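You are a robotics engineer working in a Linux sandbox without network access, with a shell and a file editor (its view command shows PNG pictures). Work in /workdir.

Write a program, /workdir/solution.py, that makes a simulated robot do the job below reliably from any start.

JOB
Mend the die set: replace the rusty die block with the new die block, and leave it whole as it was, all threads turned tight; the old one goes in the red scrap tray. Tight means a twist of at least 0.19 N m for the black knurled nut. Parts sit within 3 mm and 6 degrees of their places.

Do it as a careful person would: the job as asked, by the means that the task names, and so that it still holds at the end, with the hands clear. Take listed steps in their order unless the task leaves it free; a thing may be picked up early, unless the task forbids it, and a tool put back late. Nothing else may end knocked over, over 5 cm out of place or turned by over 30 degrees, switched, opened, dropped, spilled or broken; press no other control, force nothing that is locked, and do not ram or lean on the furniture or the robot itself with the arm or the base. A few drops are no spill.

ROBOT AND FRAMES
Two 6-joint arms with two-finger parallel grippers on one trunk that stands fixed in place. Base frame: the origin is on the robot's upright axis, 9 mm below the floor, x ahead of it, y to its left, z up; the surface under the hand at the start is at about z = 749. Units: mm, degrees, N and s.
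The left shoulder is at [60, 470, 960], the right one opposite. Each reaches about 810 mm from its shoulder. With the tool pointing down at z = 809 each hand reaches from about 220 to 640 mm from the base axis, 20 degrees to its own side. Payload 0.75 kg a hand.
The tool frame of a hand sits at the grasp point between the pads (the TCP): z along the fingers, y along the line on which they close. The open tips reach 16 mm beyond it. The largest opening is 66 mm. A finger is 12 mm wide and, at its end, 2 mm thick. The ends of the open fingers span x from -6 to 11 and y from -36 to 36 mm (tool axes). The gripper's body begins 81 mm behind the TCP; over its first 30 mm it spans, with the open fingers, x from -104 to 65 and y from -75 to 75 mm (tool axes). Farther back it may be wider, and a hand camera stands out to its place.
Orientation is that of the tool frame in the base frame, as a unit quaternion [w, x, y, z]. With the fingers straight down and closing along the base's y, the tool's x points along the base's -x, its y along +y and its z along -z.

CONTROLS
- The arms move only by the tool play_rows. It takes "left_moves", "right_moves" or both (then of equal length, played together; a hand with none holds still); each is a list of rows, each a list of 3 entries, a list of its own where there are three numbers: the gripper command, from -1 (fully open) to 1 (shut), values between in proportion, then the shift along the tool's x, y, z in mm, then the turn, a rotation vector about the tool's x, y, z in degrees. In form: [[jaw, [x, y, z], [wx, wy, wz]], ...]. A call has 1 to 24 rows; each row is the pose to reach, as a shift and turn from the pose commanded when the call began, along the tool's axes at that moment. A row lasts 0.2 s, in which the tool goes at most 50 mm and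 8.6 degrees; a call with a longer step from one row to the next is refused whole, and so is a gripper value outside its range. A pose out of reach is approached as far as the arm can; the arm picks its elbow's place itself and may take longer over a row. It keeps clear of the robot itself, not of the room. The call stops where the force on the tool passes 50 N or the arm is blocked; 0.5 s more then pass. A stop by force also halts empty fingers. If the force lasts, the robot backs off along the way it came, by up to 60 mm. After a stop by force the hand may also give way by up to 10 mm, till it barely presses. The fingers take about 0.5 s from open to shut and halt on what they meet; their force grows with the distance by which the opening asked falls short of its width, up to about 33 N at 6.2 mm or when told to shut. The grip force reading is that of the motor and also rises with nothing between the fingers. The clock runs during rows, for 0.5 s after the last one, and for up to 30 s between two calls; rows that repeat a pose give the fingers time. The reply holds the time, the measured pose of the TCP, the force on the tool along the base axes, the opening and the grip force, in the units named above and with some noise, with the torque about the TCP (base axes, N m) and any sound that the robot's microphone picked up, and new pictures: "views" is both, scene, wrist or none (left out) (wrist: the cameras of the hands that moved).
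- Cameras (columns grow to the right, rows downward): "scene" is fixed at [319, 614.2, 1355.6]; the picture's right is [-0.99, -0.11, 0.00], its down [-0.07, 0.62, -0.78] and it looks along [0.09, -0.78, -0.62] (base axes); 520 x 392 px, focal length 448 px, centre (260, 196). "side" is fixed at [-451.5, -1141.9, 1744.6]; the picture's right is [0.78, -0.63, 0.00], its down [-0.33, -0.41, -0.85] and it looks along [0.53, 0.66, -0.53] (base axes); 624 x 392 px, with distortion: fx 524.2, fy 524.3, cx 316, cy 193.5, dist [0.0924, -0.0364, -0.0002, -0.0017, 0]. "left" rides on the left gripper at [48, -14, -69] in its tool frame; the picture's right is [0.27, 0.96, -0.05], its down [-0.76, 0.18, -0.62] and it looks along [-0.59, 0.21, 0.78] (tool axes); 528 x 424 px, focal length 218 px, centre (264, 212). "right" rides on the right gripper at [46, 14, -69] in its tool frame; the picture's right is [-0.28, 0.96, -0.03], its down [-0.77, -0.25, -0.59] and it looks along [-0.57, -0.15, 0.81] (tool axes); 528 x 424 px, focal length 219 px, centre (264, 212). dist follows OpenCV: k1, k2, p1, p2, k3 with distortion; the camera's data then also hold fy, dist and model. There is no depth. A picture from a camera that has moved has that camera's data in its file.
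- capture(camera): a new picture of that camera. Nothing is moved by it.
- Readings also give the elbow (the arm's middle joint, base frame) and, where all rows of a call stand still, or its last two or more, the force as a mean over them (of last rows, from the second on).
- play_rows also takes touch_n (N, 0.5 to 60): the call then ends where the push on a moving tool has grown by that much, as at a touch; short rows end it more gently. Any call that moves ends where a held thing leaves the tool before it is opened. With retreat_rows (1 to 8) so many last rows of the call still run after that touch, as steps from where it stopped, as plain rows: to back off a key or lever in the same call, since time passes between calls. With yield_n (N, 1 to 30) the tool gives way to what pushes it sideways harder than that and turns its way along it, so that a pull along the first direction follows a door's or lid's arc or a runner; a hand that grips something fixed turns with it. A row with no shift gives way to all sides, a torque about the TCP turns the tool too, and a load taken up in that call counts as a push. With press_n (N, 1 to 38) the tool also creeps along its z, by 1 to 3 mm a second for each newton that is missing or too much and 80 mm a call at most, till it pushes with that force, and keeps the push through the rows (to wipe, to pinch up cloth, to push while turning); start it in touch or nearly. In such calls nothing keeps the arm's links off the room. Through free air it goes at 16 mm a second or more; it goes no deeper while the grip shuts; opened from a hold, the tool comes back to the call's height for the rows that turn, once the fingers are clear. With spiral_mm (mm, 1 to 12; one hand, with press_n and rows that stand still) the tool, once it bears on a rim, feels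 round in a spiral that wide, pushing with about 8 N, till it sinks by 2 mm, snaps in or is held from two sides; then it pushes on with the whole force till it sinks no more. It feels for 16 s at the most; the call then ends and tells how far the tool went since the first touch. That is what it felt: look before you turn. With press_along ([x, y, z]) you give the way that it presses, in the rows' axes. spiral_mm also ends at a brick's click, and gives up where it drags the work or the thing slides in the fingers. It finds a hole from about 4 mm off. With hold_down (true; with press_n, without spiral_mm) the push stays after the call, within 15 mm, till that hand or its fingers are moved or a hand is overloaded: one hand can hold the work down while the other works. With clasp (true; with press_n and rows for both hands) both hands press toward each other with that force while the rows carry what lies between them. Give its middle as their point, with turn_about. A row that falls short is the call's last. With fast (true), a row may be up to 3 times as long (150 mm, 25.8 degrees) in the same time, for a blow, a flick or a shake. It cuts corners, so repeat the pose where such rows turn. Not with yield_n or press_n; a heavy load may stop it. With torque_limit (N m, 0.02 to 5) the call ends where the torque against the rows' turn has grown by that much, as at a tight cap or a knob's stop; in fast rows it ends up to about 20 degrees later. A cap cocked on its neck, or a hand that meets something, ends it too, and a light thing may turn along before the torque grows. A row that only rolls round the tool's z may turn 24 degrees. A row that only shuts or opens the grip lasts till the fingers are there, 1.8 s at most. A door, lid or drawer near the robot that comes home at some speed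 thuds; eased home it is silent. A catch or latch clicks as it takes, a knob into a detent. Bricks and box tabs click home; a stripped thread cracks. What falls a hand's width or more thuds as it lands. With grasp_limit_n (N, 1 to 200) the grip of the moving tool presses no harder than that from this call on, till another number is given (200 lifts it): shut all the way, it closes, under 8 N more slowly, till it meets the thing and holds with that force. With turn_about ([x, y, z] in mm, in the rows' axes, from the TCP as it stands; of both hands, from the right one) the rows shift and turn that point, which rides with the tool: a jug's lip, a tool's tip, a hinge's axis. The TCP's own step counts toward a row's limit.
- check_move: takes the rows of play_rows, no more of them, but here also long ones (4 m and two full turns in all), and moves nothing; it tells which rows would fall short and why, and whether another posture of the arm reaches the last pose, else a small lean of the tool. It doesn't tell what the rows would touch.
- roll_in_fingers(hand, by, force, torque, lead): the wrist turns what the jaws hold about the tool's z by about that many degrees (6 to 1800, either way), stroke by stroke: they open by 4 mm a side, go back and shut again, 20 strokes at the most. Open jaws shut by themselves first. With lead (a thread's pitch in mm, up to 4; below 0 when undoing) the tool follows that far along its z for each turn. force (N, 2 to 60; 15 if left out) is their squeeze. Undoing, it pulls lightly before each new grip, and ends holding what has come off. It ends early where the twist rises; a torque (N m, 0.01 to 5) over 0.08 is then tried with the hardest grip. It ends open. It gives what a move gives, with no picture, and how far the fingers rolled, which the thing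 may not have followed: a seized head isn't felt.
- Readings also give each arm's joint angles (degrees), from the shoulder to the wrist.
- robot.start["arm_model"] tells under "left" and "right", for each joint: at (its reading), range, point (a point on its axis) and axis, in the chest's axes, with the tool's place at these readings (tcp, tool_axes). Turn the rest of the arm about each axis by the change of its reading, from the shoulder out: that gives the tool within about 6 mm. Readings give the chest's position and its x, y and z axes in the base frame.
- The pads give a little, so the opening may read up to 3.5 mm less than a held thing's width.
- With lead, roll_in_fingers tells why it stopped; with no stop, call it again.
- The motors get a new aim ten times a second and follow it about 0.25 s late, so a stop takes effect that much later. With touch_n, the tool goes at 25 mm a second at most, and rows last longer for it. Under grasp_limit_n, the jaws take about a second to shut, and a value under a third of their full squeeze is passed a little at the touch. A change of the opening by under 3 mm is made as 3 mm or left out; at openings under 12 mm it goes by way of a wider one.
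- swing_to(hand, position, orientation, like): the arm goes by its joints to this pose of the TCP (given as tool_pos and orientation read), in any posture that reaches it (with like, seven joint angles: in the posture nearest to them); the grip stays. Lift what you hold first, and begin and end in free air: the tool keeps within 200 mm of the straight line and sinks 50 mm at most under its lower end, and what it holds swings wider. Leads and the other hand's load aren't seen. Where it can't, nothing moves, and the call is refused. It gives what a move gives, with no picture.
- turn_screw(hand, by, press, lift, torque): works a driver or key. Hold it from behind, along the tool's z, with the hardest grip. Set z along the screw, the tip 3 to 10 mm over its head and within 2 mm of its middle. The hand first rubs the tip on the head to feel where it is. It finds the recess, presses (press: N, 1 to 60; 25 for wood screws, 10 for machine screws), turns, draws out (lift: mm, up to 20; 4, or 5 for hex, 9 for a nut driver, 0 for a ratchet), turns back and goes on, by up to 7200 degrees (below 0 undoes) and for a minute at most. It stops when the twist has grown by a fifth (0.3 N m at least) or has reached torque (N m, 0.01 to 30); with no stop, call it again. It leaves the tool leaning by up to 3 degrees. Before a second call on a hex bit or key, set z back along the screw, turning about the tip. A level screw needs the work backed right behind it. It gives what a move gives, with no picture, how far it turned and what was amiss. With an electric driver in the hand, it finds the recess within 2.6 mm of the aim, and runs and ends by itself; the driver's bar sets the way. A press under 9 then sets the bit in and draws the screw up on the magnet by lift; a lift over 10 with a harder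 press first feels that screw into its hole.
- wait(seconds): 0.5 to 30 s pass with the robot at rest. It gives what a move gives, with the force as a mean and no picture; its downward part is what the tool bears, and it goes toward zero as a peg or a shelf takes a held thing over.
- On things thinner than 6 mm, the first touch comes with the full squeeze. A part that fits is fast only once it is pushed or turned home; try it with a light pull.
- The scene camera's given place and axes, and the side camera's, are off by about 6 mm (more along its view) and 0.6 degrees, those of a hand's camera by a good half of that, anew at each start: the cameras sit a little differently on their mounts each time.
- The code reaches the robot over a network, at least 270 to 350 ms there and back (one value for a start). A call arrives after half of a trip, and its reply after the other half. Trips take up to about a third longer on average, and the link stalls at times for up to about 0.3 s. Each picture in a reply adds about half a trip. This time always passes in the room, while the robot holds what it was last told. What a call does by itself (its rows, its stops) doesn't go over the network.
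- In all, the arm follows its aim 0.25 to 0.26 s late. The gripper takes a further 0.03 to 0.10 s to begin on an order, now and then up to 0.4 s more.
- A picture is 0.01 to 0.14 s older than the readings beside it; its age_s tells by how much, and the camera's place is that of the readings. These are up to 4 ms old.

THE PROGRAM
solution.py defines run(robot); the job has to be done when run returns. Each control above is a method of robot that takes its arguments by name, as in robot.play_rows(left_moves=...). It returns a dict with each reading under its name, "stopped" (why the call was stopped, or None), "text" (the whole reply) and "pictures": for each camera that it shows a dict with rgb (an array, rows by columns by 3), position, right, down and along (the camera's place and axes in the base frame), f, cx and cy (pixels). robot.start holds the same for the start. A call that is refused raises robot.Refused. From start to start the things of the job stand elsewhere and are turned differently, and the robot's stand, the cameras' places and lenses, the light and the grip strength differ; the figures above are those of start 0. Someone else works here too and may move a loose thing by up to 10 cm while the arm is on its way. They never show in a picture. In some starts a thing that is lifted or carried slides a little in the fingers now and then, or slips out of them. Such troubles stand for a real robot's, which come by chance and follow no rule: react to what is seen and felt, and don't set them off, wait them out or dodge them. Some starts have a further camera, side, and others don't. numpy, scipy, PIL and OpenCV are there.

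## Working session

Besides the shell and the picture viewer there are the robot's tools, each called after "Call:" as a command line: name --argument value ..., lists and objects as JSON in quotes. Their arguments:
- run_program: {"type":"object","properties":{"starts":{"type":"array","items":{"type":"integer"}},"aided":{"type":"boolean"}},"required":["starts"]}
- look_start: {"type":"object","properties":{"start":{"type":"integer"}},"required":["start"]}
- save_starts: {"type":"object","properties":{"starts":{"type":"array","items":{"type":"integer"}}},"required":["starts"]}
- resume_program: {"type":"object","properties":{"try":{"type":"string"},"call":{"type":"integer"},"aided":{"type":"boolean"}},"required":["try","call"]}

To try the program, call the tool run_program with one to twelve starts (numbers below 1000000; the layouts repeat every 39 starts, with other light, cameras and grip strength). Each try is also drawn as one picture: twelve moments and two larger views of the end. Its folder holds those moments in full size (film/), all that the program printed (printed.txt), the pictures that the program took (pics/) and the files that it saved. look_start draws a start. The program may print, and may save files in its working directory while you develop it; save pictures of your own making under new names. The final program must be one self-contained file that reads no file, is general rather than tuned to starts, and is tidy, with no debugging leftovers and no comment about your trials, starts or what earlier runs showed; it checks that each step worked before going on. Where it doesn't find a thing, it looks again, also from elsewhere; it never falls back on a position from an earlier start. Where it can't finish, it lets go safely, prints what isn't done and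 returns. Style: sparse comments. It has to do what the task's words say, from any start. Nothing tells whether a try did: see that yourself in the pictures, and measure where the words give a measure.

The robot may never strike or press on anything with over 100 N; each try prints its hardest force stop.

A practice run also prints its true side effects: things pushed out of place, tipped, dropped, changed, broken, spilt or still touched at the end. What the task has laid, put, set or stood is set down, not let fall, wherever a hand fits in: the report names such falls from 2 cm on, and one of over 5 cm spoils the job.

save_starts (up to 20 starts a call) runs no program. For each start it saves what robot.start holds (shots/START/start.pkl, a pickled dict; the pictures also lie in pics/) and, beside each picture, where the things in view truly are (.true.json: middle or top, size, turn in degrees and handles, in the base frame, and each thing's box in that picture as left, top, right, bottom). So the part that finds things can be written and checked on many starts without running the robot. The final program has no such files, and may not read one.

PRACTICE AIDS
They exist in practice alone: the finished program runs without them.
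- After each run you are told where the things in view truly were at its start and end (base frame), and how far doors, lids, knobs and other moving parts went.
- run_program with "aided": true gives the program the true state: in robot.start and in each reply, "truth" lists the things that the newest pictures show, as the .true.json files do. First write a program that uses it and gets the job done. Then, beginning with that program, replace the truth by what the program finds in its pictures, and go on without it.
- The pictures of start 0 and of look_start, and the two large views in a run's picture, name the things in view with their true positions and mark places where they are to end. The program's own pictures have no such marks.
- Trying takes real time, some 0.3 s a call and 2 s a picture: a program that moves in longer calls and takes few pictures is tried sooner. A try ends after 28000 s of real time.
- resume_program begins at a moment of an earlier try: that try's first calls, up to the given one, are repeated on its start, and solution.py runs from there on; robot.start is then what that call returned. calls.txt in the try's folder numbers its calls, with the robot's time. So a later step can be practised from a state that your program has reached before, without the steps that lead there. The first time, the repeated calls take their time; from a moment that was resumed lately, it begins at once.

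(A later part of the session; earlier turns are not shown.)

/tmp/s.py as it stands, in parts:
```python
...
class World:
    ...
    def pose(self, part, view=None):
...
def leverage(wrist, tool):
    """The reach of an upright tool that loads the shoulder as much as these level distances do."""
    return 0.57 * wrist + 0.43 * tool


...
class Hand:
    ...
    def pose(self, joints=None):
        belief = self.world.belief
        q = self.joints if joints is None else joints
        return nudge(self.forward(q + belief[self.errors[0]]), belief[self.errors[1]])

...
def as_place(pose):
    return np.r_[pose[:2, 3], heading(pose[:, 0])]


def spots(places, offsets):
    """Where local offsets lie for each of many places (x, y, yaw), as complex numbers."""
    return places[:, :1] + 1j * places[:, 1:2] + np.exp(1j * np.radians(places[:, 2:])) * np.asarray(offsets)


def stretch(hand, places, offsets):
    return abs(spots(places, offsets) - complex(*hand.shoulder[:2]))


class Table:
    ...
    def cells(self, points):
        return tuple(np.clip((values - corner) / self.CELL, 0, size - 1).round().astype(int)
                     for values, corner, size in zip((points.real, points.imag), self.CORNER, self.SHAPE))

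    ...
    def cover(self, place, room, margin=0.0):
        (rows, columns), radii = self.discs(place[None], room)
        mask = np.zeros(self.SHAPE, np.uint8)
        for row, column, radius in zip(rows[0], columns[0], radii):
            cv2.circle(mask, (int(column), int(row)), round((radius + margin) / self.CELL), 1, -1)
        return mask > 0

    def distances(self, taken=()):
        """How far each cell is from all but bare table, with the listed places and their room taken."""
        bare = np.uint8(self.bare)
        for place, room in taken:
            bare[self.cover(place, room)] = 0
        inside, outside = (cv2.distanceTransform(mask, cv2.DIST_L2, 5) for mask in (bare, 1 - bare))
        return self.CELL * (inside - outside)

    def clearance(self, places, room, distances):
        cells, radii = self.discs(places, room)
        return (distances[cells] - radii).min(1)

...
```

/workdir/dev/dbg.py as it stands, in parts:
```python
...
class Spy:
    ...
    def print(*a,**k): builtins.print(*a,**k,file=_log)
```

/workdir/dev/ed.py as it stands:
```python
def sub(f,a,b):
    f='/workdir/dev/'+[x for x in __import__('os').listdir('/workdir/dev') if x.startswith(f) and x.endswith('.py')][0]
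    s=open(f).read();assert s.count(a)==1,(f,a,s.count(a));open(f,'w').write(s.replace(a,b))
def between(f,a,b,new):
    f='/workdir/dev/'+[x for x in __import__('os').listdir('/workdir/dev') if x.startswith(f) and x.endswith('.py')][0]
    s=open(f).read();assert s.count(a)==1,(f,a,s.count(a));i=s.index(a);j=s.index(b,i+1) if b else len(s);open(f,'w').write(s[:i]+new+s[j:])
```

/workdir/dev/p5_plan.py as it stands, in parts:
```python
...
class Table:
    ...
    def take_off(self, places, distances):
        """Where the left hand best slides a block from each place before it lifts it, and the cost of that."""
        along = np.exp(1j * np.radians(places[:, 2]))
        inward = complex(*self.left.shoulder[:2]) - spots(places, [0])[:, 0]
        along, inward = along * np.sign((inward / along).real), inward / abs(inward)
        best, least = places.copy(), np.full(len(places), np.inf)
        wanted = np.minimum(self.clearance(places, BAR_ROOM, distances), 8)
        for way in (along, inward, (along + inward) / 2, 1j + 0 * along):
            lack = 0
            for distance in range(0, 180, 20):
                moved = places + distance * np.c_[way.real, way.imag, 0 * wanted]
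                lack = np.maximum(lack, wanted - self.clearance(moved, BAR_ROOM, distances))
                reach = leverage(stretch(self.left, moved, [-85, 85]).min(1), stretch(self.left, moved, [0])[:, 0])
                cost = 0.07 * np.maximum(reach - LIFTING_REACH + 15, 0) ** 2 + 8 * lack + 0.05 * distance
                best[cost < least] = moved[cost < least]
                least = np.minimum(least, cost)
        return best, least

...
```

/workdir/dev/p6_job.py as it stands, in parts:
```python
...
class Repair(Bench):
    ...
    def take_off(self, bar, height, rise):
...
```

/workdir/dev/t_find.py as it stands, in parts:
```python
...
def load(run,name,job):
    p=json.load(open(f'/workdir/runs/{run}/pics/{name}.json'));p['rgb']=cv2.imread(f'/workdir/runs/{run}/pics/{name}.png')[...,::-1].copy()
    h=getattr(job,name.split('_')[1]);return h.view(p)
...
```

Call:
run_program --starts '[213,214,215,216,217,218,219,220,221,222,223,224]'

```text
start 213: the program ran to its end; ended at 1179 s after 718 calls; force stops 0; side effects: none; picture: runs/035_start213/film.png
truly, at the start (base frame, mm): die set sole middle [371.0, -17.0, 776.0], turned -104.0 degrees; new die block middle [397.0, -332.0, 767.0], turned 149.0 degrees; punch pin middle [399.0, 93.0, 774.0], turned -104.0 degrees; punch pin middle [371.0, -17.0, 774.0], turned -104.0 degrees; punch pin middle [344.0, -128.0, 774.0], turned -104.0 degrees; blue retainer middle [371.0, -17.0, 795.0], turned -104.0 degrees; black knurled nut middle [385.0, 38.0, 809.0], turned -60.0 degrees; black knurled nut middle [357.0, -73.0, 810.0], turned -139.0 degrees; rusty die block middle [371.0, -17.0, 765.0], turned -104.0 degrees; red scrap tray top [541.0, 238.0, 751.0], turned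 -99.0 degrees; red scrap tray middle [541.0, 238.0, 765.0], turned -99.0 degrees; spares board middle [334.0, -397.0, 758.0], turned -96.0 degrees; die set leaflet middle [661.0, -169.0, 879.0], turned -94.0 degrees
truly, at the end (base frame, mm): die set sole middle [372.0, -18.0, 776.0], turned -104.0 degrees; new die block middle [372.0, -18.0, 765.0], turned -105.0 degrees; punch pin middle [400.0, 92.0, 774.0], turned -110.0 degrees; punch pin middle [372.0, -18.0, 774.0], turned -124.0 degrees; punch pin middle [343.0, -128.0, 774.0], turned -117.0 degrees; blue retainer middle [371.0, -18.0, 795.0], turned -104.0 degrees; black knurled nut middle [386.0, 38.0, 808.0], turned -76.0 degrees; black knurled nut middle [358.0, -73.0, 808.0], turned -71.0 degrees; rusty die block middle [543.0, 234.0, 759.0], turned -10.0 degrees; red scrap tray top [541.0, 238.0, 751.0], turned -99.0 degrees; spares board middle [334.0, -397.0, 758.0], turned -96.0 degrees; red scrap tray middle [541.0, 238.0, 765.0], turned -99.0 degrees

start 214: the program ran to its end; ended at 1069 s after 619 calls; force stops 0; side effects: none; picture: runs/035_start214/film.png
truly, at the start (base frame, mm): die set sole middle [415.0, -158.0, 762.0], turned -123.0 degrees; new die block middle [334.0, -404.0, 755.0], turned 175.0 degrees; punch pin middle [359.0, -246.0, 760.0], turned -123.0 degrees; blue retainer middle [415.0, -158.0, 780.0], turned -123.0 degrees; black knurled nut middle [443.0, -114.0, 792.0], turned -125.0 degrees; black knurled nut middle [387.0, -202.0, 793.0], turned -57.0 degrees; rusty die block middle [415.0, -158.0, 752.0], turned -123.0 degrees; red scrap tray top [444.0, 220.0, 739.0], turned -84.0 degrees; red scrap tray middle [444.0, 220.0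, 752.0], turned -84.0 degrees; spares board middle [415.0, -494.0, 746.0], turned -87.0 degrees; die set leaflet middle [702.0, -104.0, 868.0], turned -90.0 degrees
truly, at the end (base frame, mm): die set sole middle [404.0, -166.0, 762.0], turned -118.0 degrees; new die block middle [404.0, -166.0, 752.0], turned -118.0 degrees; blue retainer middle [404.0, -166.0, 780.0], turned -119.0 degrees; black knurled nut middle [429.0, -120.0, 791.0], turned 10.0 degrees; black knurled nut middle [379.0, -212.0, 791.0], turned 95.0 degrees; rusty die block middle [444.0, 216.0, 746.0], turned -174.0 degrees; red scrap tray top [444.0, 220.0, 739.0], turned -84.0 degrees; spares board middle [415.0, -494.0, 746.0], turned -87.0 degrees; red scrap tray middle [444.0, 220.0, 752.0], turned -84.0 degrees

start 215: the program ran to its end; ended at 1011 s after 576 calls; force stops 0; side effects: none; picture: runs/035_start215/film.png
truly, at the start (base frame, mm): die set sole middle [280.0, -21.0, 771.0], turned -94.0 degrees; new die block middle [503.0, -225.0, 751.0], turned -79.0 degrees; blue retainer middle [280.0, -21.0, 789.0], turned -94.0 degrees; black knurled nut middle [284.0, 31.0, 801.0], turned 147.0 degrees; black knurled nut middle [277.0, -73.0, 800.0], turned -94.0 degrees; rusty die block middle [280.0, -21.0, 761.0], turned -94.0 degrees; red scrap tray top [417.0, 275.0, 748.0], turned -82.0 degrees; red scrap tray middle [417.0, 275.0, 761.0], turned -82.0 degrees; die set leaflet middle [655.0, -43.0, 877.0], turned -91.0 degrees
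truly, at the end (base frame, mm): die set sole middle [276.0, -32.0, 771.0], turned -95.0 degrees; new die block middle [276.0, -31.0, 761.0], turned -95.0 degrees; blue retainer middle [276.0, -31.0, 789.0], turned -95.0 degrees; black knurled nut middle [280.0, 20.0, 800.0], turned 125.0 degrees; black knurled nut middle [272.0, -83.0, 800.0], turned -109.0 degrees; rusty die block middle [424.0, 273.0, 755.0], turned -172.0 degrees; red scrap tray top [417.0, 275.0, 748.0], turned -82.0 degrees; spares board middle [411.0, -389.0, 754.0], turned -146.0 degrees; red scrap tray middle [417.0, 275.0, 761.0], turned -82.0 degrees

start 216: the program ran to its end; ended at 1089 s after 608 calls; force stops 0; side effects: none; picture: runs/035_start216/film.png
truly, at the start (base frame, mm): die set sole middle [463.0, 32.0, 768.0], turned -136.0 degrees; new die block middle [512.0, -293.0, 761.0], turned -157.0 degrees; punch pin middle [463.0, 32.0, 766.0], turned -136.0 degrees; blue retainer middle [463.0, 32.0, 784.0], turned -136.0 degrees; black knurled nut middle [499.0, 66.0, 796.0], turned -69.0 degrees; black knurled nut middle [427.0, -3.0, 795.0], turned -56.0 degrees; rusty die block middle [463.0, 32.0, 758.0], turned -136.0 degrees; red scrap tray top [476.0, 339.0, 745.0], turned -84.0 degrees; red scrap tray middle [476.0, 339.0, 758.0], turned -84.0 degrees; spares board middle [527.0, -312.0, 751.0], turned -80.0 degrees; die set leaflet middle [750.0, 31.0, 874.0], turned -81.0 degrees
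truly, at the end (base frame, mm): die set sole middle [459.0, 36.0, 768.0], turned -136.0 degrees; new die block middle [459.0, 36.0, 758.0], turned -136.0 degrees; blue retainer middle [460.0, 36.0, 784.0], turned -136.0 degrees; black knurled nut middle [495.0, 70.0, 795.0], turned -37.0 degrees; black knurled nut middle [423.0, 1.0, 795.0], turned -80.0 degrees; rusty die block middle [477.0, 337.0, 752.0], turned -174.0 degrees; red scrap tray top [476.0, 339.0, 745.0], turned -84.0 degrees; red scrap tray middle [476.0, 339.0, 758.0], turned -84.0 degrees; spares board middle [527.0, -312.0, 751.0], turned -80.0 degrees

start 217: the program ran to its end; ended at 1195 s after 686 calls; force stops 0; side effects: none; picture: runs/035_start217/film.png
truly, at the start (base frame, mm): die set sole middle [423.0, -131.0, 774.0], turned -47.0 degrees; new die block middle [483.0, -405.0, 764.0], turned 114.0 degrees; blue retainer middle [423.0, -131.0, 791.0], turned -47.0 degrees; black knurled nut middle [389.0, -93.0, 804.0], turned 152.0 degrees; black knurled nut middle [458.0, -168.0, 803.0], turned -31.0 degrees; rusty die block middle [423.0, -131.0, 764.0], turned -47.0 degrees; red scrap tray top [486.0, 242.0, 751.0], turned -117.0 degrees; red scrap tray middle [486.0, 242.0, 764.0], turned -117.0 degrees; spares board middle [372.0, -450.0, 757.0], turned -95.0 degrees; die set leaflet middle [712.0, -259.0, 880.0], turned -89.0 degrees
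truly, at the end (base frame, mm): die set sole middle [419.0, -133.0, 774.0], turned -47.0 degrees; new die block middle [419.0, -133.0, 764.0], turned -47.0 degrees; punch pin middle [419.0, -133.0, 772.0], turned -36.0 degrees; punch pin middle [489.0, -207.0, 772.0], turned -41.0 degrees; blue retainer middle [419.0, -133.0, 791.0], turned 133.0 degrees; black knurled nut middle [384.0, -96.0, 802.0], turned 25.0 degrees; black knurled nut middle [454.0, -170.0, 802.0], turned 130.0 degrees; rusty die block middle [487.0, 242.0, 758.0], turned -27.0 degrees; red scrap tray top [487.0, 241.0, 751.0], turned -117.0 degrees; spares board middle [372.0, -450.0, 757.0], turned -95.0 degrees; red scrap tray middle [487.0, 241.0, 764.0], turned -117.0 degrees

start 218: the program ran to its end; ended at 1304 s after 779 calls; force stops 0; side effects: none; picture: runs/035_start218/film.png
truly, at the start (base frame, mm): die set sole middle [380.0, 5.0, 768.0], turned -85.0 degrees; new die block middle [510.0, -183.0, 760.0], turned -111.0 degrees; blue retainer middle [380.0, 5.0, 786.0], turned -85.0 degrees; black knurled nut middle [375.0, 56.0, 797.0], turned -85.0 degrees; black knurled nut middle [385.0, -46.0, 799.0], turned -126.0 degrees; rusty die block middle [380.0, 5.0, 758.0], turned -85.0 degrees; red scrap tray top [552.0, 372.0, 746.0], turned -96.0 degrees; red scrap tray middle [552.0, 372.0, 758.0], turned -96.0 degrees; spares board middle [468.0, -301.0, 752.0], turned -61.0 degrees
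truly, at the end (base frame, mm): die set sole middle [376.0, 7.0, 768.0], turned -83.0 degrees; new die block middle [376.0, 7.0, 758.0], turned -83.0 degrees; blue retainer middle [376.0, 7.0, 786.0], turned 97.0 degrees; black knurled nut middle [370.0, 58.0, 797.0], turned 104.0 degrees; black knurled nut middle [382.0, -44.0, 797.0], turned -165.0 degrees; rusty die block middle [556.0, 367.0, 753.0], turned -6.0 degrees; red scrap tray top [552.0, 372.0, 746.0], turned -96.0 degrees; spares board middle [468.0, -301.0, 752.0], turned -61.0 degrees; red scrap tray middle [552.0, 372.0, 758.0], turned -96.0 degrees

start 219: the program ran to its end; ended at 1068 s after 629 calls; force stops 0; side effects: none; picture: runs/035_start219/film.png
truly, at the start (base frame, mm): die set sole middle [425.0, -33.0, 759.0], turned -108.0 degrees; new die block middle [526.0, -357.0, 752.0], turned 6.0 degrees; punch pin middle [458.0, 65.0, 757.0], turned -108.0 degrees; punch pin middle [425.0, -33.0, 757.0], turned -108.0 degrees; punch pin middle [393.0, -131.0, 757.0], turned -108.0 degrees; blue retainer middle [425.0, -33.0, 777.0], turned -108.0 degrees; black knurled nut middle [442.0, 16.0, 789.0], turned -113.0 degrees; black knurled nut middle [409.0, -82.0, 789.0], turned 178.0 degrees; rusty die block middle [425.0, -33.0, 749.0], turned -108.0 degrees; red scrap tray top [536.0, 248.0, 736.0], turned -68.0 degrees; red scrap tray middle [536.0, 248.0, 749.0], turned -68.0 degrees
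truly, at the end (base frame, mm): die set sole middle [418.0, -25.0, 759.0], turned -108.0 degrees; new die block middle [418.0, -25.0, 749.0], turned -108.0 degrees; punch pin middle [450.0, 72.0, 757.0], turned -91.0 degrees; punch pin middle [418.0, -26.0, 757.0], turned -91.0 degrees; punch pin middle [386.0, -124.0, 757.0], turned -75.0 degrees; blue retainer middle [419.0, -25.0, 777.0], turned -108.0 degrees; black knurled nut middle [434.0, 24.0, 788.0], turned 122.0 degrees; black knurled nut middle [403.0, -74.0, 788.0], turned 47.0 degrees; rusty die block middle [540.0, 248.0, 744.0], turned 22.0 degrees; red scrap tray top [536.0, 248.0, 736.0], turned -68.0 degrees; spares board middle [521.0, -388.0, 743.0], turned -97.0 degrees; red scrap tray middle [536.0, 248.0, 749.0], turned -68.0 degrees

start 220: the program ran to its end; ended at 1267 s after 753 calls; force stops 0; side effects: none; picture: runs/035_start220/film.png
truly, at the start (base frame, mm): die set sole middle [443.0, -140.0, 769.0], turned -129.0 degrees; new die block middle [373.0, -425.0, 762.0], turned 142.0 degrees; punch pin middle [507.0, -62.0, 767.0], turned -129.0 degrees; punch pin middle [443.0, -140.0, 767.0], turned -129.0 degrees; punch pin middle [380.0, -217.0, 767.0], turned -129.0 degrees; blue retainer middle [443.0, -140.0, 786.0], turned -129.0 degrees; black knurled nut middle [475.0, -101.0, 797.0], turned -38.0 degrees; black knurled nut middle [412.0, -178.0, 798.0], turned -11.0 degrees; rusty die block middle [443.0, -140.0, 760.0], turned -129.0 degrees; red scrap tray top [477.0, 203.0, 747.0], turned -66.0 degrees; die set leaflet middle [668.0, -195.0, 876.0], turned -93.0 degrees; spares board middle [341.0, -450.0, 753.0], turned -114.0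 degrees; red scrap tray middle [477.0, 203.0, 760.0], turned -66.0 degrees
truly, at the end (base frame, mm): die set sole middle [444.0, -145.0, 769.0], turned -133.0 degrees; new die block middle [443.0, -145.0, 760.0], turned -133.0 degrees; punch pin middle [512.0, -72.0, 767.0], turned -112.0 degrees; punch pin middle [443.0, -144.0, 767.0], turned -134.0 degrees; punch pin middle [375.0, -217.0, 767.0], turned -93.0 degrees; blue retainer middle [444.0, -144.0, 786.0], turned -133.0 degrees; black knurled nut middle [478.0, -108.0, 797.0], turned -8.0 degrees; black knurled nut middle [409.0, -181.0, 797.0], turned -59.0 degrees; rusty die block middle [477.0, 202.0, 754.0], turned -156.0 degrees; red scrap tray top [477.0, 203.0, 747.0], turned -66.0 degrees; spares board middle [341.0, -450.0, 753.0], turned -114.0 degrees; red scrap tray middle [477.0, 203.0, 760.0], turned -66.0 degrees

start 221: the program ran to its end; ended at 1052 s after 628 calls; force stops 0; side effects: none; picture: runs/035_start221/film.png
truly, at the start (base frame, mm): die set sole middle [433.0, -126.0, 771.0], turned -62.0 degrees; new die block middle [409.0, -324.0, 751.0], turned -168.0 degrees; punch pin middle [385.0, -35.0, 769.0], turned -62.0 degrees; punch pin middle [433.0, -126.0, 769.0], turned -62.0 degrees; punch pin middle [482.0, -217.0, 769.0], turned -62.0 degrees; blue retainer middle [433.0, -126.0, 788.0], turned -62.0 degrees; black knurled nut middle [409.0, -81.0, 800.0], turned 100.0 degrees; black knurled nut middle [457.0, -171.0, 801.0], turned 65.0 degrees; rusty die block middle [433.0, -126.0, 761.0], turned -62.0 degrees; red scrap tray top [509.0, 220.0, 748.0], turned -74.0 degrees; spares board middle [455.0, -444.0, 754.0], turned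 -80.0 degrees; red scrap tray middle [509.0, 220.0, 761.0], turned -74.0 degrees
truly, at the end (base frame, mm): die set sole middle [429.0, -126.0, 771.0], turned -64.0 degrees; new die block middle [429.0, -126.0, 761.0], turned -64.0 degrees; punch pin middle [384.0, -34.0, 769.0], turned -81.0 degrees; punch pin middle [429.0, -126.0, 769.0], turned -77.0 degrees; punch pin middle [475.0, -218.0, 769.0], turned -75.0 degrees; blue retainer middle [429.0, -126.0, 788.0], turned 116.0 degrees; black knurled nut middle [406.0, -80.0, 800.0], turned -35.0 degrees; black knurled nut middle [452.0, -172.0, 800.0], turned -1.0 degrees; rusty die block middle [509.0, 214.0, 755.0], turned 16.0 degrees; red scrap tray top [509.0, 220.0, 748.0], turned -74.0 degrees; spares board middle [457.0, -439.0, 754.0], turned -80.0 degrees; red scrap tray middle [509.0, 220.0, 761.0], turned -74.0 degrees

start 222: the program ran to its end; ended at 1057 s after 628 calls; force stops 0; side effects: none; picture: runs/035_start222/film.png
truly, at the start (base frame, mm): die set sole middle [398.0, -84.0, 773.0], turned -108.0 degrees; new die block middle [575.0, -329.0, 763.0], turned 177.0 degrees; punch pin middle [432.0, 22.0, 771.0], turned -108.0 degrees; blue retainer middle [398.0, -84.0, 792.0], turned -108.0 degrees; black knurled nut middle [415.0, -31.0, 805.0], turned 150.0 degrees; black knurled nut middle [381.0, -137.0, 806.0], turned 50.0 degrees; rusty die block middle [398.0, -84.0, 762.0], turned -108.0 degrees; red scrap tray top [490.0, 143.0, 749.0], turned -105.0 degrees; spares board middle [474.0, -436.0, 755.0], turned -83.0 degrees; red scrap tray middle [490.0, 143.0, 762.0], turned -105.0 degrees; die set leaflet middle [765.0, -93.0, 877.0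], turned -93.0 degrees
truly, at the end (base frame, mm): die set sole middle [402.0, -93.0, 773.0], turned -105.0 degrees; new die block middle [402.0, -93.0, 762.0], turned -105.0 degrees; punch pin middle [431.0, 14.0, 771.0], turned -144.0 degrees; blue retainer middle [402.0, -93.0, 792.0], turned -105.0 degrees; black knurled nut middle [387.0, -147.0, 804.0], turned -28.0 degrees; rusty die block middle [500.0, 151.0, 756.0], turned -20.0 degrees; red scrap tray top [494.0, 155.0, 749.0], turned -110.0 degrees; spares board middle [474.0, -436.0, 755.0], turned -83.0 degrees; red scrap tray middle [494.0, 155.0, 762.0], turned -110.0 degrees

start 223: the program ran to its end; ended at 996 s after 576 calls; force stops 0; side effects: none; picture: runs/035_start223/film.png
truly, at the start (base frame, mm): die set sole middle [452.0, -39.0, 776.0], turned -65.0 degrees; new die block middle [404.0, -340.0, 767.0], turned -116.0 degrees; blue retainer middle [452.0, -39.0, 794.0], turned -65.0 degrees; black knurled nut middle [429.0, 9.0, 806.0], turned -65.0 degrees; black knurled nut middle [474.0, -88.0, 806.0], turned -3.0 degrees; rusty die block middle [452.0, -39.0, 765.0], turned -65.0 degrees; red scrap tray top [412.0, 243.0, 752.0], turned -82.0 degrees; red scrap tray middle [412.0, 243.0, 765.0], turned -82.0 degrees
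truly, at the end (base frame, mm): die set sole middle [446.0, -34.0, 776.0], turned -63.0 degrees; new die block middle [447.0, -34.0, 765.0], turned -62.0 degrees; punch pin middle [447.0, -34.0, 774.0], turned -65.0 degrees; punch pin middle [496.0, -130.0, 774.0], turned -36.0 degrees; blue retainer middle [447.0, -34.0, 794.0], turned -63.0 degrees; black knurled nut middle [422.0, 13.0, 806.0], turned -152.0 degrees; black knurled nut middle [471.0, -82.0, 806.0], turned -38.0 degrees; rusty die block middle [412.0, 244.0, 760.0], turned -172.0 degrees; red scrap tray top [412.0, 243.0, 752.0], turned -82.0 degrees; spares board middle [505.0, -373.0, 759.0], turned -72.0 degrees; red scrap tray middle [412.0, 243.0, 766.0], turned -82.0 degrees

start 224: the program ran to its end; ended at 1086 s after 630 calls; force stops 0; side effects: none; picture: runs/035_start224/film.png
truly, at the start (base frame, mm): die set sole middle [434.0, -109.0, 775.0], turned -118.0 degrees; new die block middle [404.0, -382.0, 767.0], turned 13.0 degrees; punch pin middle [481.0, -18.0, 773.0], turned -118.0 degrees; punch pin middle [434.0, -109.0, 773.0], turned -118.0 degrees; punch pin middle [386.0, -200.0, 773.0], turned -118.0 degrees; blue retainer middle [434.0, -109.0, 792.0], turned -118.0 degrees; black knurled nut middle [458.0, -63.0, 803.0], turned -118.0 degrees; black knurled nut middle [410.0, -154.0, 804.0], turned -68.0 degrees; rusty die block middle [434.0, -109.0, 765.0], turned -118.0 degrees; red scrap tray top [468.0, 224.0, 752.0], turned -98.0 degrees; spares board middle [485.0, -383.0, 758.0], turned -81.0 degrees; red scrap tray middle [468.0, 224.0, 765.0], turned -98.0 degrees
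truly, at the end (base frame, mm): die set sole middle [433.0, -108.0, 775.0], turned -117.0 degrees; new die block middle [434.0, -108.0, 765.0], turned -117.0 degrees; punch pin middle [480.0, -16.0, 773.0], turned -93.0 degrees; punch pin middle [434.0, -108.0, 773.0], turned -103.0 degrees; punch pin middle [387.0, -199.0, 773.0], turned -130.0 degrees; blue retainer middle [433.0, -108.0, 792.0], turned -117.0 degrees; black knurled nut middle [457.0, -62.0, 803.0], turned -82.0 degrees; black knurled nut middle [410.0, -154.0, 803.0], turned 32.0 degrees; rusty die block middle [471.0, 220.0, 759.0], turned -7.0 degrees; red scrap tray top [468.0, 224.0, 752.0], turned -98.0 degrees; spares board middle [485.0, -383.0, 758.0], turned -81.0 degrees; red scrap tray middle [468.0, 224.0, 765.0], turned -98.0 degrees
```

```bash
cd /workdir && python dev/summ.py 035 400; grep -h "^set nut" runs/035*/log.txt | sed 's/.*\[//' | awk '{printf "%s ",$3}'; echo; head -22 runs/035_start222/log.txt | grep -v cand | cut -c1-170; sed -n '/screw_nuts_on done/,$p' runs/035_start222/log.txt | grep -v cand | cut -c1-130
```

```text
start213 [29, 124, 32, 40, 97, 23, 299, 59, 15] lines 8 on 2 snug ['1900', '1880']
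      504:SITS nut None 40 67 True ; 660:TEXT 671 stopped in row 4 (left hand): the held thing left; 660:STOP; 660:DROPPED; 675:LOST rusty
start214 [30, 131, 41, 47, 78, 23, 226, 40, 3] lines 8 on 2 snug ['1440', '1460', '1420', '1440']
      350:SITS retainer None 62 110 True 
start215 [19, 127, 43, 47, 81, 22, 198, 36, 3] lines 8 on 2 snug ['1220', '1240', '1220']
start216 [36, 115, 36, 41, 88, 22, 212, 38, 20] lines 9 on 2 snug ['1220', '1240']
      446:SITS nut None 49 67 True ; 550:SITS nut None 48 67 True 
start217 [19, 145, 39, 47, 79, 43, 265, 47, 2] lines 8 on 2 snug ['1720', '1720']
      333:TEXT 340 stopped in row 23 (right hand): the held thing left; 333:STOP; 333:DROPPED; 344:SITS retainer None 30 110 False ; 346:SITS retainer 0 5 142 False ; 348:SITS retainer 60 7 107 False ; 348:FOUND retainer [-35, -11, 18, 2, -10, 39]
start218 [36, 169, 37, 47, 82, 30, 316, 40, 22] lines 8 on 2 snug ['1940', '1940', '1960']
      401:SITS retainer None 70 112 True ; 405:LOST nut; 405:FOUND nut [68, 8, 0, 0, 0, -42]; 571:SITS nut None 34 67 True ; 717:SITS nut None 47 67 True ; 717:FOUND die set [-2, -13, 0, 0, 0, -5]
start219 [34, 127, 40, 43, 80, 27, 219, 39, 20] lines 8 on 2 snug ['1340', '1200', '1340']
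      351:SITS retainer None 89 120 True ; 570:FOUND die set [4, -17, 0, 0, 0, -2]
start220 [32, 170, 38, 40, 78, 26, 310, 43, 16] lines 8 on 2 snug ['2120', '1900']
      540:SITS nut None 47 67 True ; 694:FOUND die set [8, 9, 0, 0, 0, 4]
start221 [37, 113, 41, 46, 80, 36, 221, 39, 15] lines 8 on 2 snug ['1360', '1360']
      203:BLOCKED
start222 [53, 102, 33, 81, 78, 23, 203, 35, 20] lines 12 on 2 snug ['1360', '1360']
      573:FOUND die set [-11, 5, 0, 0, 0, 1]
start223 [31, 127, 35, 38, 81, 32, 177, 39, 16] lines 8 on 2 snug ['1200', '900', '1200', '1220']
      521:FOUND die set [12, -5, 0, 0, 0, 1]
start224 [30, 126, 37, 46, 80, 26, 226, 39, 20] lines 8 on 2 snug ['1500', '1480']
      571:SITS nut None 46 67 True ; 571:FOUND die set [-8, -6, -1, 0, 0, -1]
2.91 2.79 2.04 2.59 1.85 2.85 2.3 2.95 2.92 2.69 1.77 1.91 3.76 3.48 2.08 2.3 2.69 2.27 1.92 2.99 3.51 3.42 3.16 2.92 
FOUND die set [  404.03   -89.35 -9995.18    -0.01     0.    -109.82] []
   f007 die:125/125(x13/13) retainer:80/80(x10/10) nut:42/67 nut:4/18 
   f009 die:135/136(x16/16) retainer:71/74(x10/10) nut:43/67 
label Counter({-1: np.int64(278), 1: np.int64(0)})
FOUND new die block [  579.92  -335.52 -9988.36     8.25    -2.26   175.42] []
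slide [ 21.24 -48.73  -0.    -0.    -0.01  18.09] {0: np.float64(53.16244529575898), -92: np.float64(44.175687602026805), 92: np.float64(73.3056858543641)}
   f018 die:148/149(x19/19) retainer:76/79(x10/10) nut:57/67 nut:9/19 
take retainer [0.42 0.35 0.57 0.37 0.31 0.1 ] 22.0
slid [-0.57 -0.    0.3  -0.   -0.   -1.16] [-5.18  7.28  0.96  1.22  0.55 -1.06] [ 9.4 21.8 -9.4] 22.3
   f028 die:150/150(x16/16) retainer:77/79(x10/10) nut:47/67 nut:0/11 
slide [ 5.29 -9.19  0.03  0.15 -0.16  3.05] {0: np.float64(10.608649202443111), -92: np.float64(8.972251710327562), 92: np.float64(13.88492843906782)}
   f030 die:147/147(x22/22) retainer:75/79(x10/10) nut:55/67 nut:4/15 
take retainer [-0.26  0.13 -1.43  0.08  0.09  0.14] 22.0
slid [-0.86  0.    0.14 -0.    0.   -1.91] [-4.97  8.52  1.35  1.26  0.34 -0.57] [ 1.3 14.5  0. ] 22.1
   f040 die:154/154(x18/18) retainer:75/79(x10/10) nut:49/67 nut:2/13 
slide [ 5.28 -9.84  0.08  0.14 -0.16  2.45] {0: np.float64(11.16816797230645), -92: np.float64(9.772370109499), 92: np.float64(13.598549683443055)}
== screw_nuts_on done: call 573 t 954 k 1.030
FOUND die set [-10.6    5.32  -0.19   0.02  -0.01   0.52] []
   f580 die:170/170(x22/22) new:34/50(x1/1) retainer:84/84(x10/10) nut:54/67 nut:46/51 
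   f582 die:83/84(x15/15) new:52/53(x10/11) punch:3/6 punch:3/3 retainer:60/76(x0/3) nut:60/67 nut:65/67 
FOUND scrap tray [   490.67    147.16 -10000.17     -0.02      0.01    164.41] []
   f589 rusty:182/182(x92/92) 
take rusty die block [-0.13  0.31 -1.01  0.18  0.38 -0.13] 22.7
nearer [ -8.35 119.71  -0.03   0.16   0.18  -0.  ]
slid [ 0.33 -0.    0.25  0.    0.   -0.68] [-1.25 -0.75 -0.86 -0.21  0.27  0.31] [  5.8 -10.5  -1.3] 22.7
overreach 0
   f602 rusty:119/155(x90/95) [-0.5  -0.05  0.08 -0.14 -0.4   0.01]
   f602 scrap:31/71(x3/3) 
   f602 scrap:74/75(x4/4) 
set rusty die block [ 2.65 -1.3   1.48 -0.16 -0.4   0.07] 22.7
   f608 rusty:188/190(x99/99) 
== scrap_old_block done: call 608 t 1024 k 1.031
slide [-13.04  38.78  -0.     0.06   0.01 -15.71] {0: np.float64(40.91247922141523), -92: np.float64(35.726084635045794), 92: np.f
   f613 die:141/141(x15/15) retainer:70/78(x10/10) nut:52/67 nut:12/17 
take retainer [ 0.1  -0.06 -1.11  0.03 -0.35  0.22] 22.0
slid [ 0.7   0.   -0.56  0.   -0.    2.27] [ 2.18 -3.73  0.09 -0.69 -0.38 -0.45] [-10.  -19.4  -2.8] 22.7
   f627 die:134/135(x15/16) retainer:64/79(x10/10) nut:49/67 nut:5/19 
slide [-2.07  5.16  0.04 -0.04 -0.09 -3.99] {0: np.float64(5.555786064086054), -92: np.float64(5.193997457864201), 92: np.float64(
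== put_set_back done: call 628 t 1056 k 1.031
```

View /workdir/runs/035_start222/film.png

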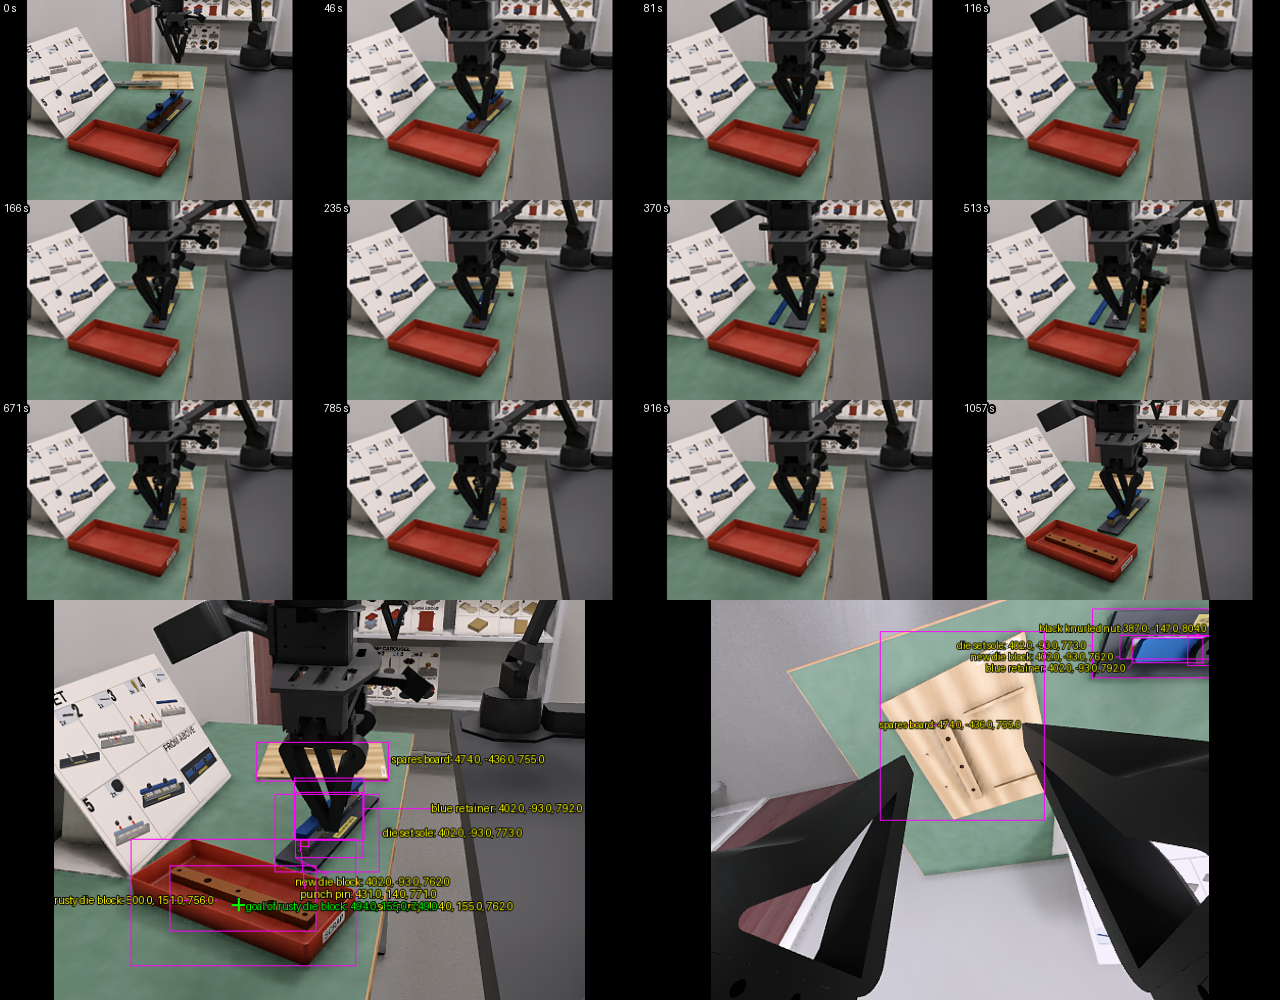

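```bash
cd /workdir && cat > dev/exp.py <<'E'
import sys;sys.path.insert(0,'/workdir/dev')
from dbg import *
import glob,json
for d in sorted(glob.glob('/workdir/runs/03[135]_*')):
    try: job,_=pickle.load(open(d+'/ck_screw_nuts_on.pkl','rb'))
    except Exception as e: continue
    w=job.world;t=job.table;room=t.distances([(as_place(w.pose(job.sole)),SOLE_ROOM)]);p=as_place(w.pose(job.old))[None]
    b,c=t.take_off(p,room)
    print(d[-3:],p[0].round(),b[0].round(),c.round(),t.clearance(p,BAR_ROOM,room).round(),t.clearance(b,BAR_ROOM,room).round(),leverage(stretch(job.left,b,[-85,85]).min(1),stretch(job.left,b,[0])[:,0]).round())
    if d.endswith('222'):
        im=np.dstack([t.bare*120]*3).astype(np.uint8)
        im[t.cover(b[0],BAR_ROOM),2]=255;im[t.cover(p[0],BAR_ROOM),1]=200;im[t.cover(as_place(w.pose(job.sole)),SOLE_ROOM,12),0]=255
        c=t.cells(spots(np.array([[490.7,147,164.4]]),w.scale*np.array([145+65j,145-65j,-145-65j,-145+65j])));cv2.polylines(im,[np.int32(np.vstack(c[::-1]).T)],True,(0,255,255))
        cv2.imwrite('/tmp/m.png',cv2.resize(im,None,fx=2,fy=2,interpolation=0))
E
python dev/exp.py
```

```text
114 [277. -16. -98.] [280.   4. -98.] [1.] [4.] [4.] [476.]
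115 [327. -79.  97.] [310. -23.  97.] [140.] [16.] [-2.] [508.]
118 [444. -44. -52.] [370.  51. -52.] [13.] [20.] [7.] [473.]
121 [426. -42. -41.] [359.  31. -41.] [26.] [21.] [6.] [485.]
123 [423. -65. -74.] [372.  43. -74.] [7.] [42.] [9.] [484.]
133 [383. -15. -29.] [350.  34. -29.] [3.] [30.] [10.] [481.]
136 [ 343.  -95. -100.] [ 289.   12. -100.] [6.] [15.] [10.] [475.]
137 [368. -50. -86.] [362.  50. -86.] [5.] [26.] [8.] [477.]
142 [ 353.  -83. -105.] [ 297.   23. -105.] [6.] [11.] [16.] [472.]
143 [425. -67. -51.] [358.  32. -51.] [6.] [30.] [32.] [481.]
145 [299. -21. -91.] [290.  -3. -91.] [2.] [7.] [18.] [484.]
115 [ 327. -110.  -82.] [299. -15. -82.] [118.] [14.] [-4.] [495.]
201 [418. -63. -78.] [393.  55. -78.] [24.] [23.] [7.] [490.]
202 [ 331.  -63. -107.] [ 331.   37. -107.] [5.] [15.] [20.] [482.]
203 [432. -42. -59.] [370.  61. -59.] [6.] [36.] [19.] [465.]
205 [451. -52. -59.] [451. 108. -59.] [11.] [22.] [34.] [487.]
206 [417. -41. 117.] [417.  79. 117.] [7.] [26.] [10.] [483.]
208 [ 299. -111.  -85.] [275. -15. -85.] [21.] [-2.] [-4.] [485.]
209 [391. -50. -75.] [365.  47. -75.] [5.] [25.] [26.] [477.]
210 [ 266.   -9. -102.] [ 266.   -9. -102.] [1.] [15.] [15.] [484.]
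211 [390. -17. -38.] [356.  33. -38.] [4.] [37.] [15.] [483.]
212 [386. -59. -84.] [374.  60. -84.] [6.] [26.] [15.] [476.]
213 [ 260.  -32. -100.] [ 253.  -14. -100.] [1.] [15.] [12.] [481.]
214 [ 336.  -86. -100.] [ 292.    4. -100.] [6.] [12.] [10.] [483.]
215 [375. -48. -86.] [368.  52. -86.] [5.] [29.] [8.] [480.]
216 [408. -27. 158.] [408.  93. 158.] [6.] [17.] [29.] [470.]
217 [444. -45. -38.] [372.  51. -38.] [6.] [20.] [15.] [476.]
218 [388. -70. -93.] [396.  89. -93.] [8.] [12.] [21.] [476.]
219 [426. -60. -71.] [380.  72. -71.] [7.] [38.] [23.] [466.]
220 [ 340.  -69. -114.] [ 294.   20. -114.] [5.] [28.] [9.] [480.]
221 [ 312. -128.  -77.] [284. -12. -77.] [36.] [19.] [8.] [484.]
222 [ 346. -103.  -86.] [336.  37. -86.] [134.] [10.] [-8.] [473.]
223 [407. -56. -69.] [370.  37. -69.] [15.] [25.] [7.] [485.]
224 [331. -35. -93.] [331.  25. -93.] [3.] [12.] [22.] [482.]
```

View /tmp/m.png

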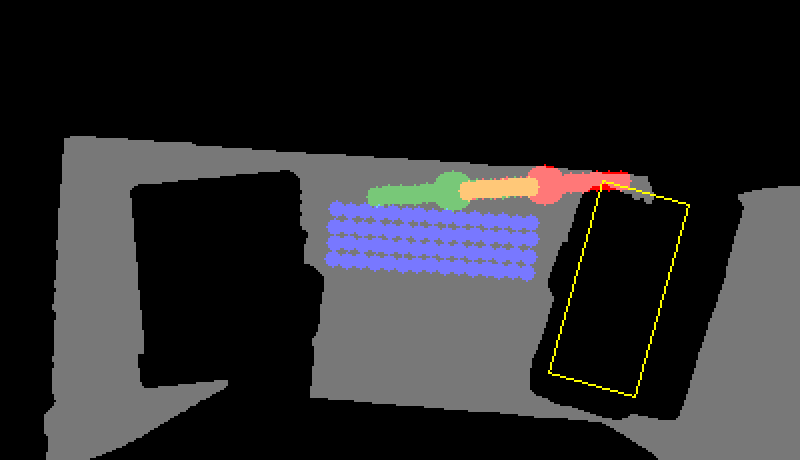

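```bash
cd /workdir/dev && python exp.py > /tmp/a.txt; cat > /tmp/e.py <<'E'
from ed import *
sub('p5','lack = np.maximum(lack, wanted - self.clearance(moved, BAR_ROOM, distances))','lack += np.maximum(wanted - self.clearance(moved, BAR_ROOM, distances), 0)')
sub('p5','** 2 + 8 * lack','** 2 + 6 * lack')
E
PYTHONPATH=. python /tmp/e.py; python exp.py > /tmp/b.txt; diff /tmp/a.txt /tmp/b.txt | grep '^[<>]'; cd ..; sed -n '/move_pins done/,/fit_retainer done/p' runs/035_start217/log.txt | grep -v '^cand' | cut -c1-150; sed -n '/take_apart done/,/fit_new_block done/p' runs/035_start222/log.txt | grep -v '^cand' | cut -c1-130
```

```text
< 115 [327. -79.  97.] [310. -23.  97.] [140.] [16.] [-2.] [508.]
< 118 [444. -44. -52.] [370.  51. -52.] [13.] [20.] [7.] [473.]
< 121 [426. -42. -41.] [359.  31. -41.] [26.] [21.] [6.] [485.]
> 115 [327. -79.  97.] [310. -23.  97.] [119.] [16.] [-2.] [508.]
> 118 [444. -44. -52.] [370.  51. -52.] [21.] [20.] [7.] [473.]
> 121 [426. -42. -41.] [359.  31. -41.] [21.] [21.] [6.] [485.]
< 115 [ 327. -110.  -82.] [299. -15. -82.] [118.] [14.] [-4.] [495.]
< 201 [418. -63. -78.] [393.  55. -78.] [24.] [23.] [7.] [490.]
> 115 [ 327. -110.  -82.] [315. -31. -82.] [122.] [14.] [4.] [517.]
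> 201 [418. -63. -78.] [393.  55. -78.] [26.] [23.] [7.] [490.]
< 208 [ 299. -111.  -85.] [275. -15. -85.] [21.] [-2.] [-4.] [485.]
> 208 [ 299. -111.  -85.] [275. -15. -85.] [17.] [-2.] [-4.] [485.]
< 221 [ 312. -128.  -77.] [284. -12. -77.] [36.] [19.] [8.] [484.]
< 222 [ 346. -103.  -86.] [336.  37. -86.] [134.] [10.] [-8.] [473.]
< 223 [407. -56. -69.] [370.  37. -69.] [15.] [25.] [7.] [485.]
> 221 [ 312. -128.  -77.] [284. -12. -77.] [45.] [19.] [8.] [484.]
> 222 [ 346. -103.  -86.] [339.  -3. -86.] [191.] [10.] [-5.] [507.]
> 223 [407. -56. -69.] [370.  37. -69.] [13.] [25.] [7.] [485.]
== move_pins done: call 329 t 587 k 0.944
   f333 retainer:126/127(x38/39) 
take retainer [-0.96 -0.06 -0.16 -0.39 -0.29 -0.03] 19.8
  TEXT 340 stopped in row 23 (right hand): the held thing left the tool; the commanded pose is now the measured one
STOP 340 stopped in row 23 (right hand): the held thing left the tool; the commanded pose is now th [5.3 5.8 2. ] [-0.16  0.21 -0.02]
the retainer slipped out of the fingers
DROPPED 340 [ 417.34 -134.58  869.01]
   f344 die:130/167(x23/23) 
SITS retainer None 30 110 False [ 0.    0.2   0.   -0.05  0.   -0.16]
   f346 die:143/179(x25/25) new:21/30(x0/0) 
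SITS retainer 0 5 142 False [-0.05 -0.02 -0.05  0.    0.01 -0.12]
   f348 die:99/136(x10/10) new:5/6(x0/0) 
SITS retainer 60 7 107 False [-0.03  0.21  0.   -0.04 -0.    0.06]
FOUND retainer [-34.93 -11.2   18.12   2.05 -10.43  39.19] []
   f355 retainer:114/119(x32/33) 
take retainer [ 0.23  0.13  0.69  0.09 -0.26 -0.09] 20.0
   f362 retainer:101/109(x35/35) [ 0.09 -0.15  0.24 -0.44 -0.46  0.03]
   f362 die:59/62(x2/2) 
   f364 retainer:105/109(x34/35) [ 0.07 -0.14  0.34 -0.67 -0.5   0.03]
   f364 die:72/73(x1/1) new:16/16(x0/0) 
  line [-0.16 -0.25 -1.57 -0.91  0.84 -0.05] [-0.03  0.05  0.06]
  enter 3.3 [-6.1 -6.8  2.8]
  seat [ 0.27 -0.15 -0.05  0.15 -0.29 -0.06] [-12.9 -12.4   4.6]
   f372 die:130/131(x22/22) 
SITS retainer None 108 113 True [-0.14  0.26 -0.08 -0.06  0.01 -0.  ]
== fit_retainer done: call 372 t 670 k 0.943
== take_apart done: call 188 t 342 k 1.028
   f192 new:238/238(x120/120) 
   f196 new:234/234(x117/117) 
slot [0. 0.] [ 579.54 -333.45  177.24]
   f200 new:149/149(x69/69) 
take new die block [-0.31  0.06 -0.84 -0.22  0.69  0.11] 22.7
   f210 new:144/161(x86/87) [-0.45  0.01  0.72  0.19 -0.27 -0.01]
   f210 die:58/58(x6/6) 
   f212 new:143/161(x86/87) [-0.47  0.    0.76  0.19 -0.27 -0.03]
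   f212 die:58/58(x6/6) 
  line [-1.1  -0.8  -4.65 -0.21  0.19  0.05] [-0.04 -0.   -0.04]
  enter 5.4 [-5.3 -3.4 -1.6]
   f215 new:146/161(x87/87) [-0.43 -0.01  0.74  0.18 -0.25 -0.02]
   f215 die:60/60(x6/6) 
  line [-1.72 -1.1  -6.08 -0.37  0.22 -0.15] [-0.05  0.02  0.22]
  enter -0.6 [-10.4  -6.1   6. ]
  enter -0.6 [-2.4 -3.2  6.6]
  enter -0.5 [-2.3 -2.8  7.3]
  enter -0.5 [-0.5 -0.5  4.2]
  enter -0.0 [-3.2 -2.1  3.9]
   f226 new:143/162(x86/87) [-0.64 -0.    0.11  0.16 -0.24 -0.01]
   f226 die:59/59(x6/6) 
   f228 new:144/162(x86/87) [-0.64  0.01  0.09  0.12 -0.25  0.01]
   f228 die:57/58(x6/6) 
  line [-0.91 -0.64 -4.62 -0.09  0.76 -0.17] [ 0.07 -0.02  0.13]
  enter 2.9 [ 0.4 -1.1  0. ]
  enter 6.6 [ 3.8  2.8 -1.8]
   f233 new:148/162(x87/87) [-0.65  0.    0.12  0.06 -0.27  0.01]
   f233 die:61/61(x6/6) 
  line [-1.94 -1.37 -5.14 -0.27  0.42  0.  ] [-0.26  0.19  0.3 ]
  enter -1.1 [-11.2  -8.7   5.1]
  enter -1.1 [-2.9 -1.5  4.5]
  enter -1.1 [-3.2 -1.5  3.1]
  enter -0.9 [-1.1 -1.2  3.6]
  enter -0.5 [1.4 0.1 2.7]
   f245 new:144/159(x86/87) [-0.87  0.01 -0.58  0.   -0.24  0.01]
   f245 die:57/57(x6/6) 
   f247 new:144/159(x86/87) [-0.89  0.01 -0.55 -0.04 -0.23  0.  ]
   f247 die:58/58(x6/6) 
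  line [-1.04 -0.76 -5.34 -0.37  0.2  -0.04] [ 0.02 -0.08 -0.01]
  enter 4.0 [-3.1 -2.5 -1.4]
   f255 new:146/159(x87/87) [-0.88  0.02 -0.55 -0.07 -0.24 -0.  ]
   f255 die:59/59(x6/6) 
  line [-1.56 -0.66 -5.16 -1.1   0.33  0.14] [-0.03  0.05 -0.11]
  enter -1.4 [-0.4 -1.3  4.5]
  enter -1.3 [-0.6 -2.2  4.5]
  enter -1.1 [2.6 1.8 4.9]
  enter -0.9 [-4.7 -4.2  5.9]
  enter 6.1 [-2.6 -2.5 -1.6]
  seat [ 0.07 -2.14  0.59 -0.1   0.52  0.01] [-16.5 -16.2  10.2]
   f269 die:108/108(x15/15) 
SITS new die block None 116 116 True [-0.07  0.44  0.19 -0.15  0.03 -0.03]
== fit_new_block done: call 269 t 509 k 1.029
```

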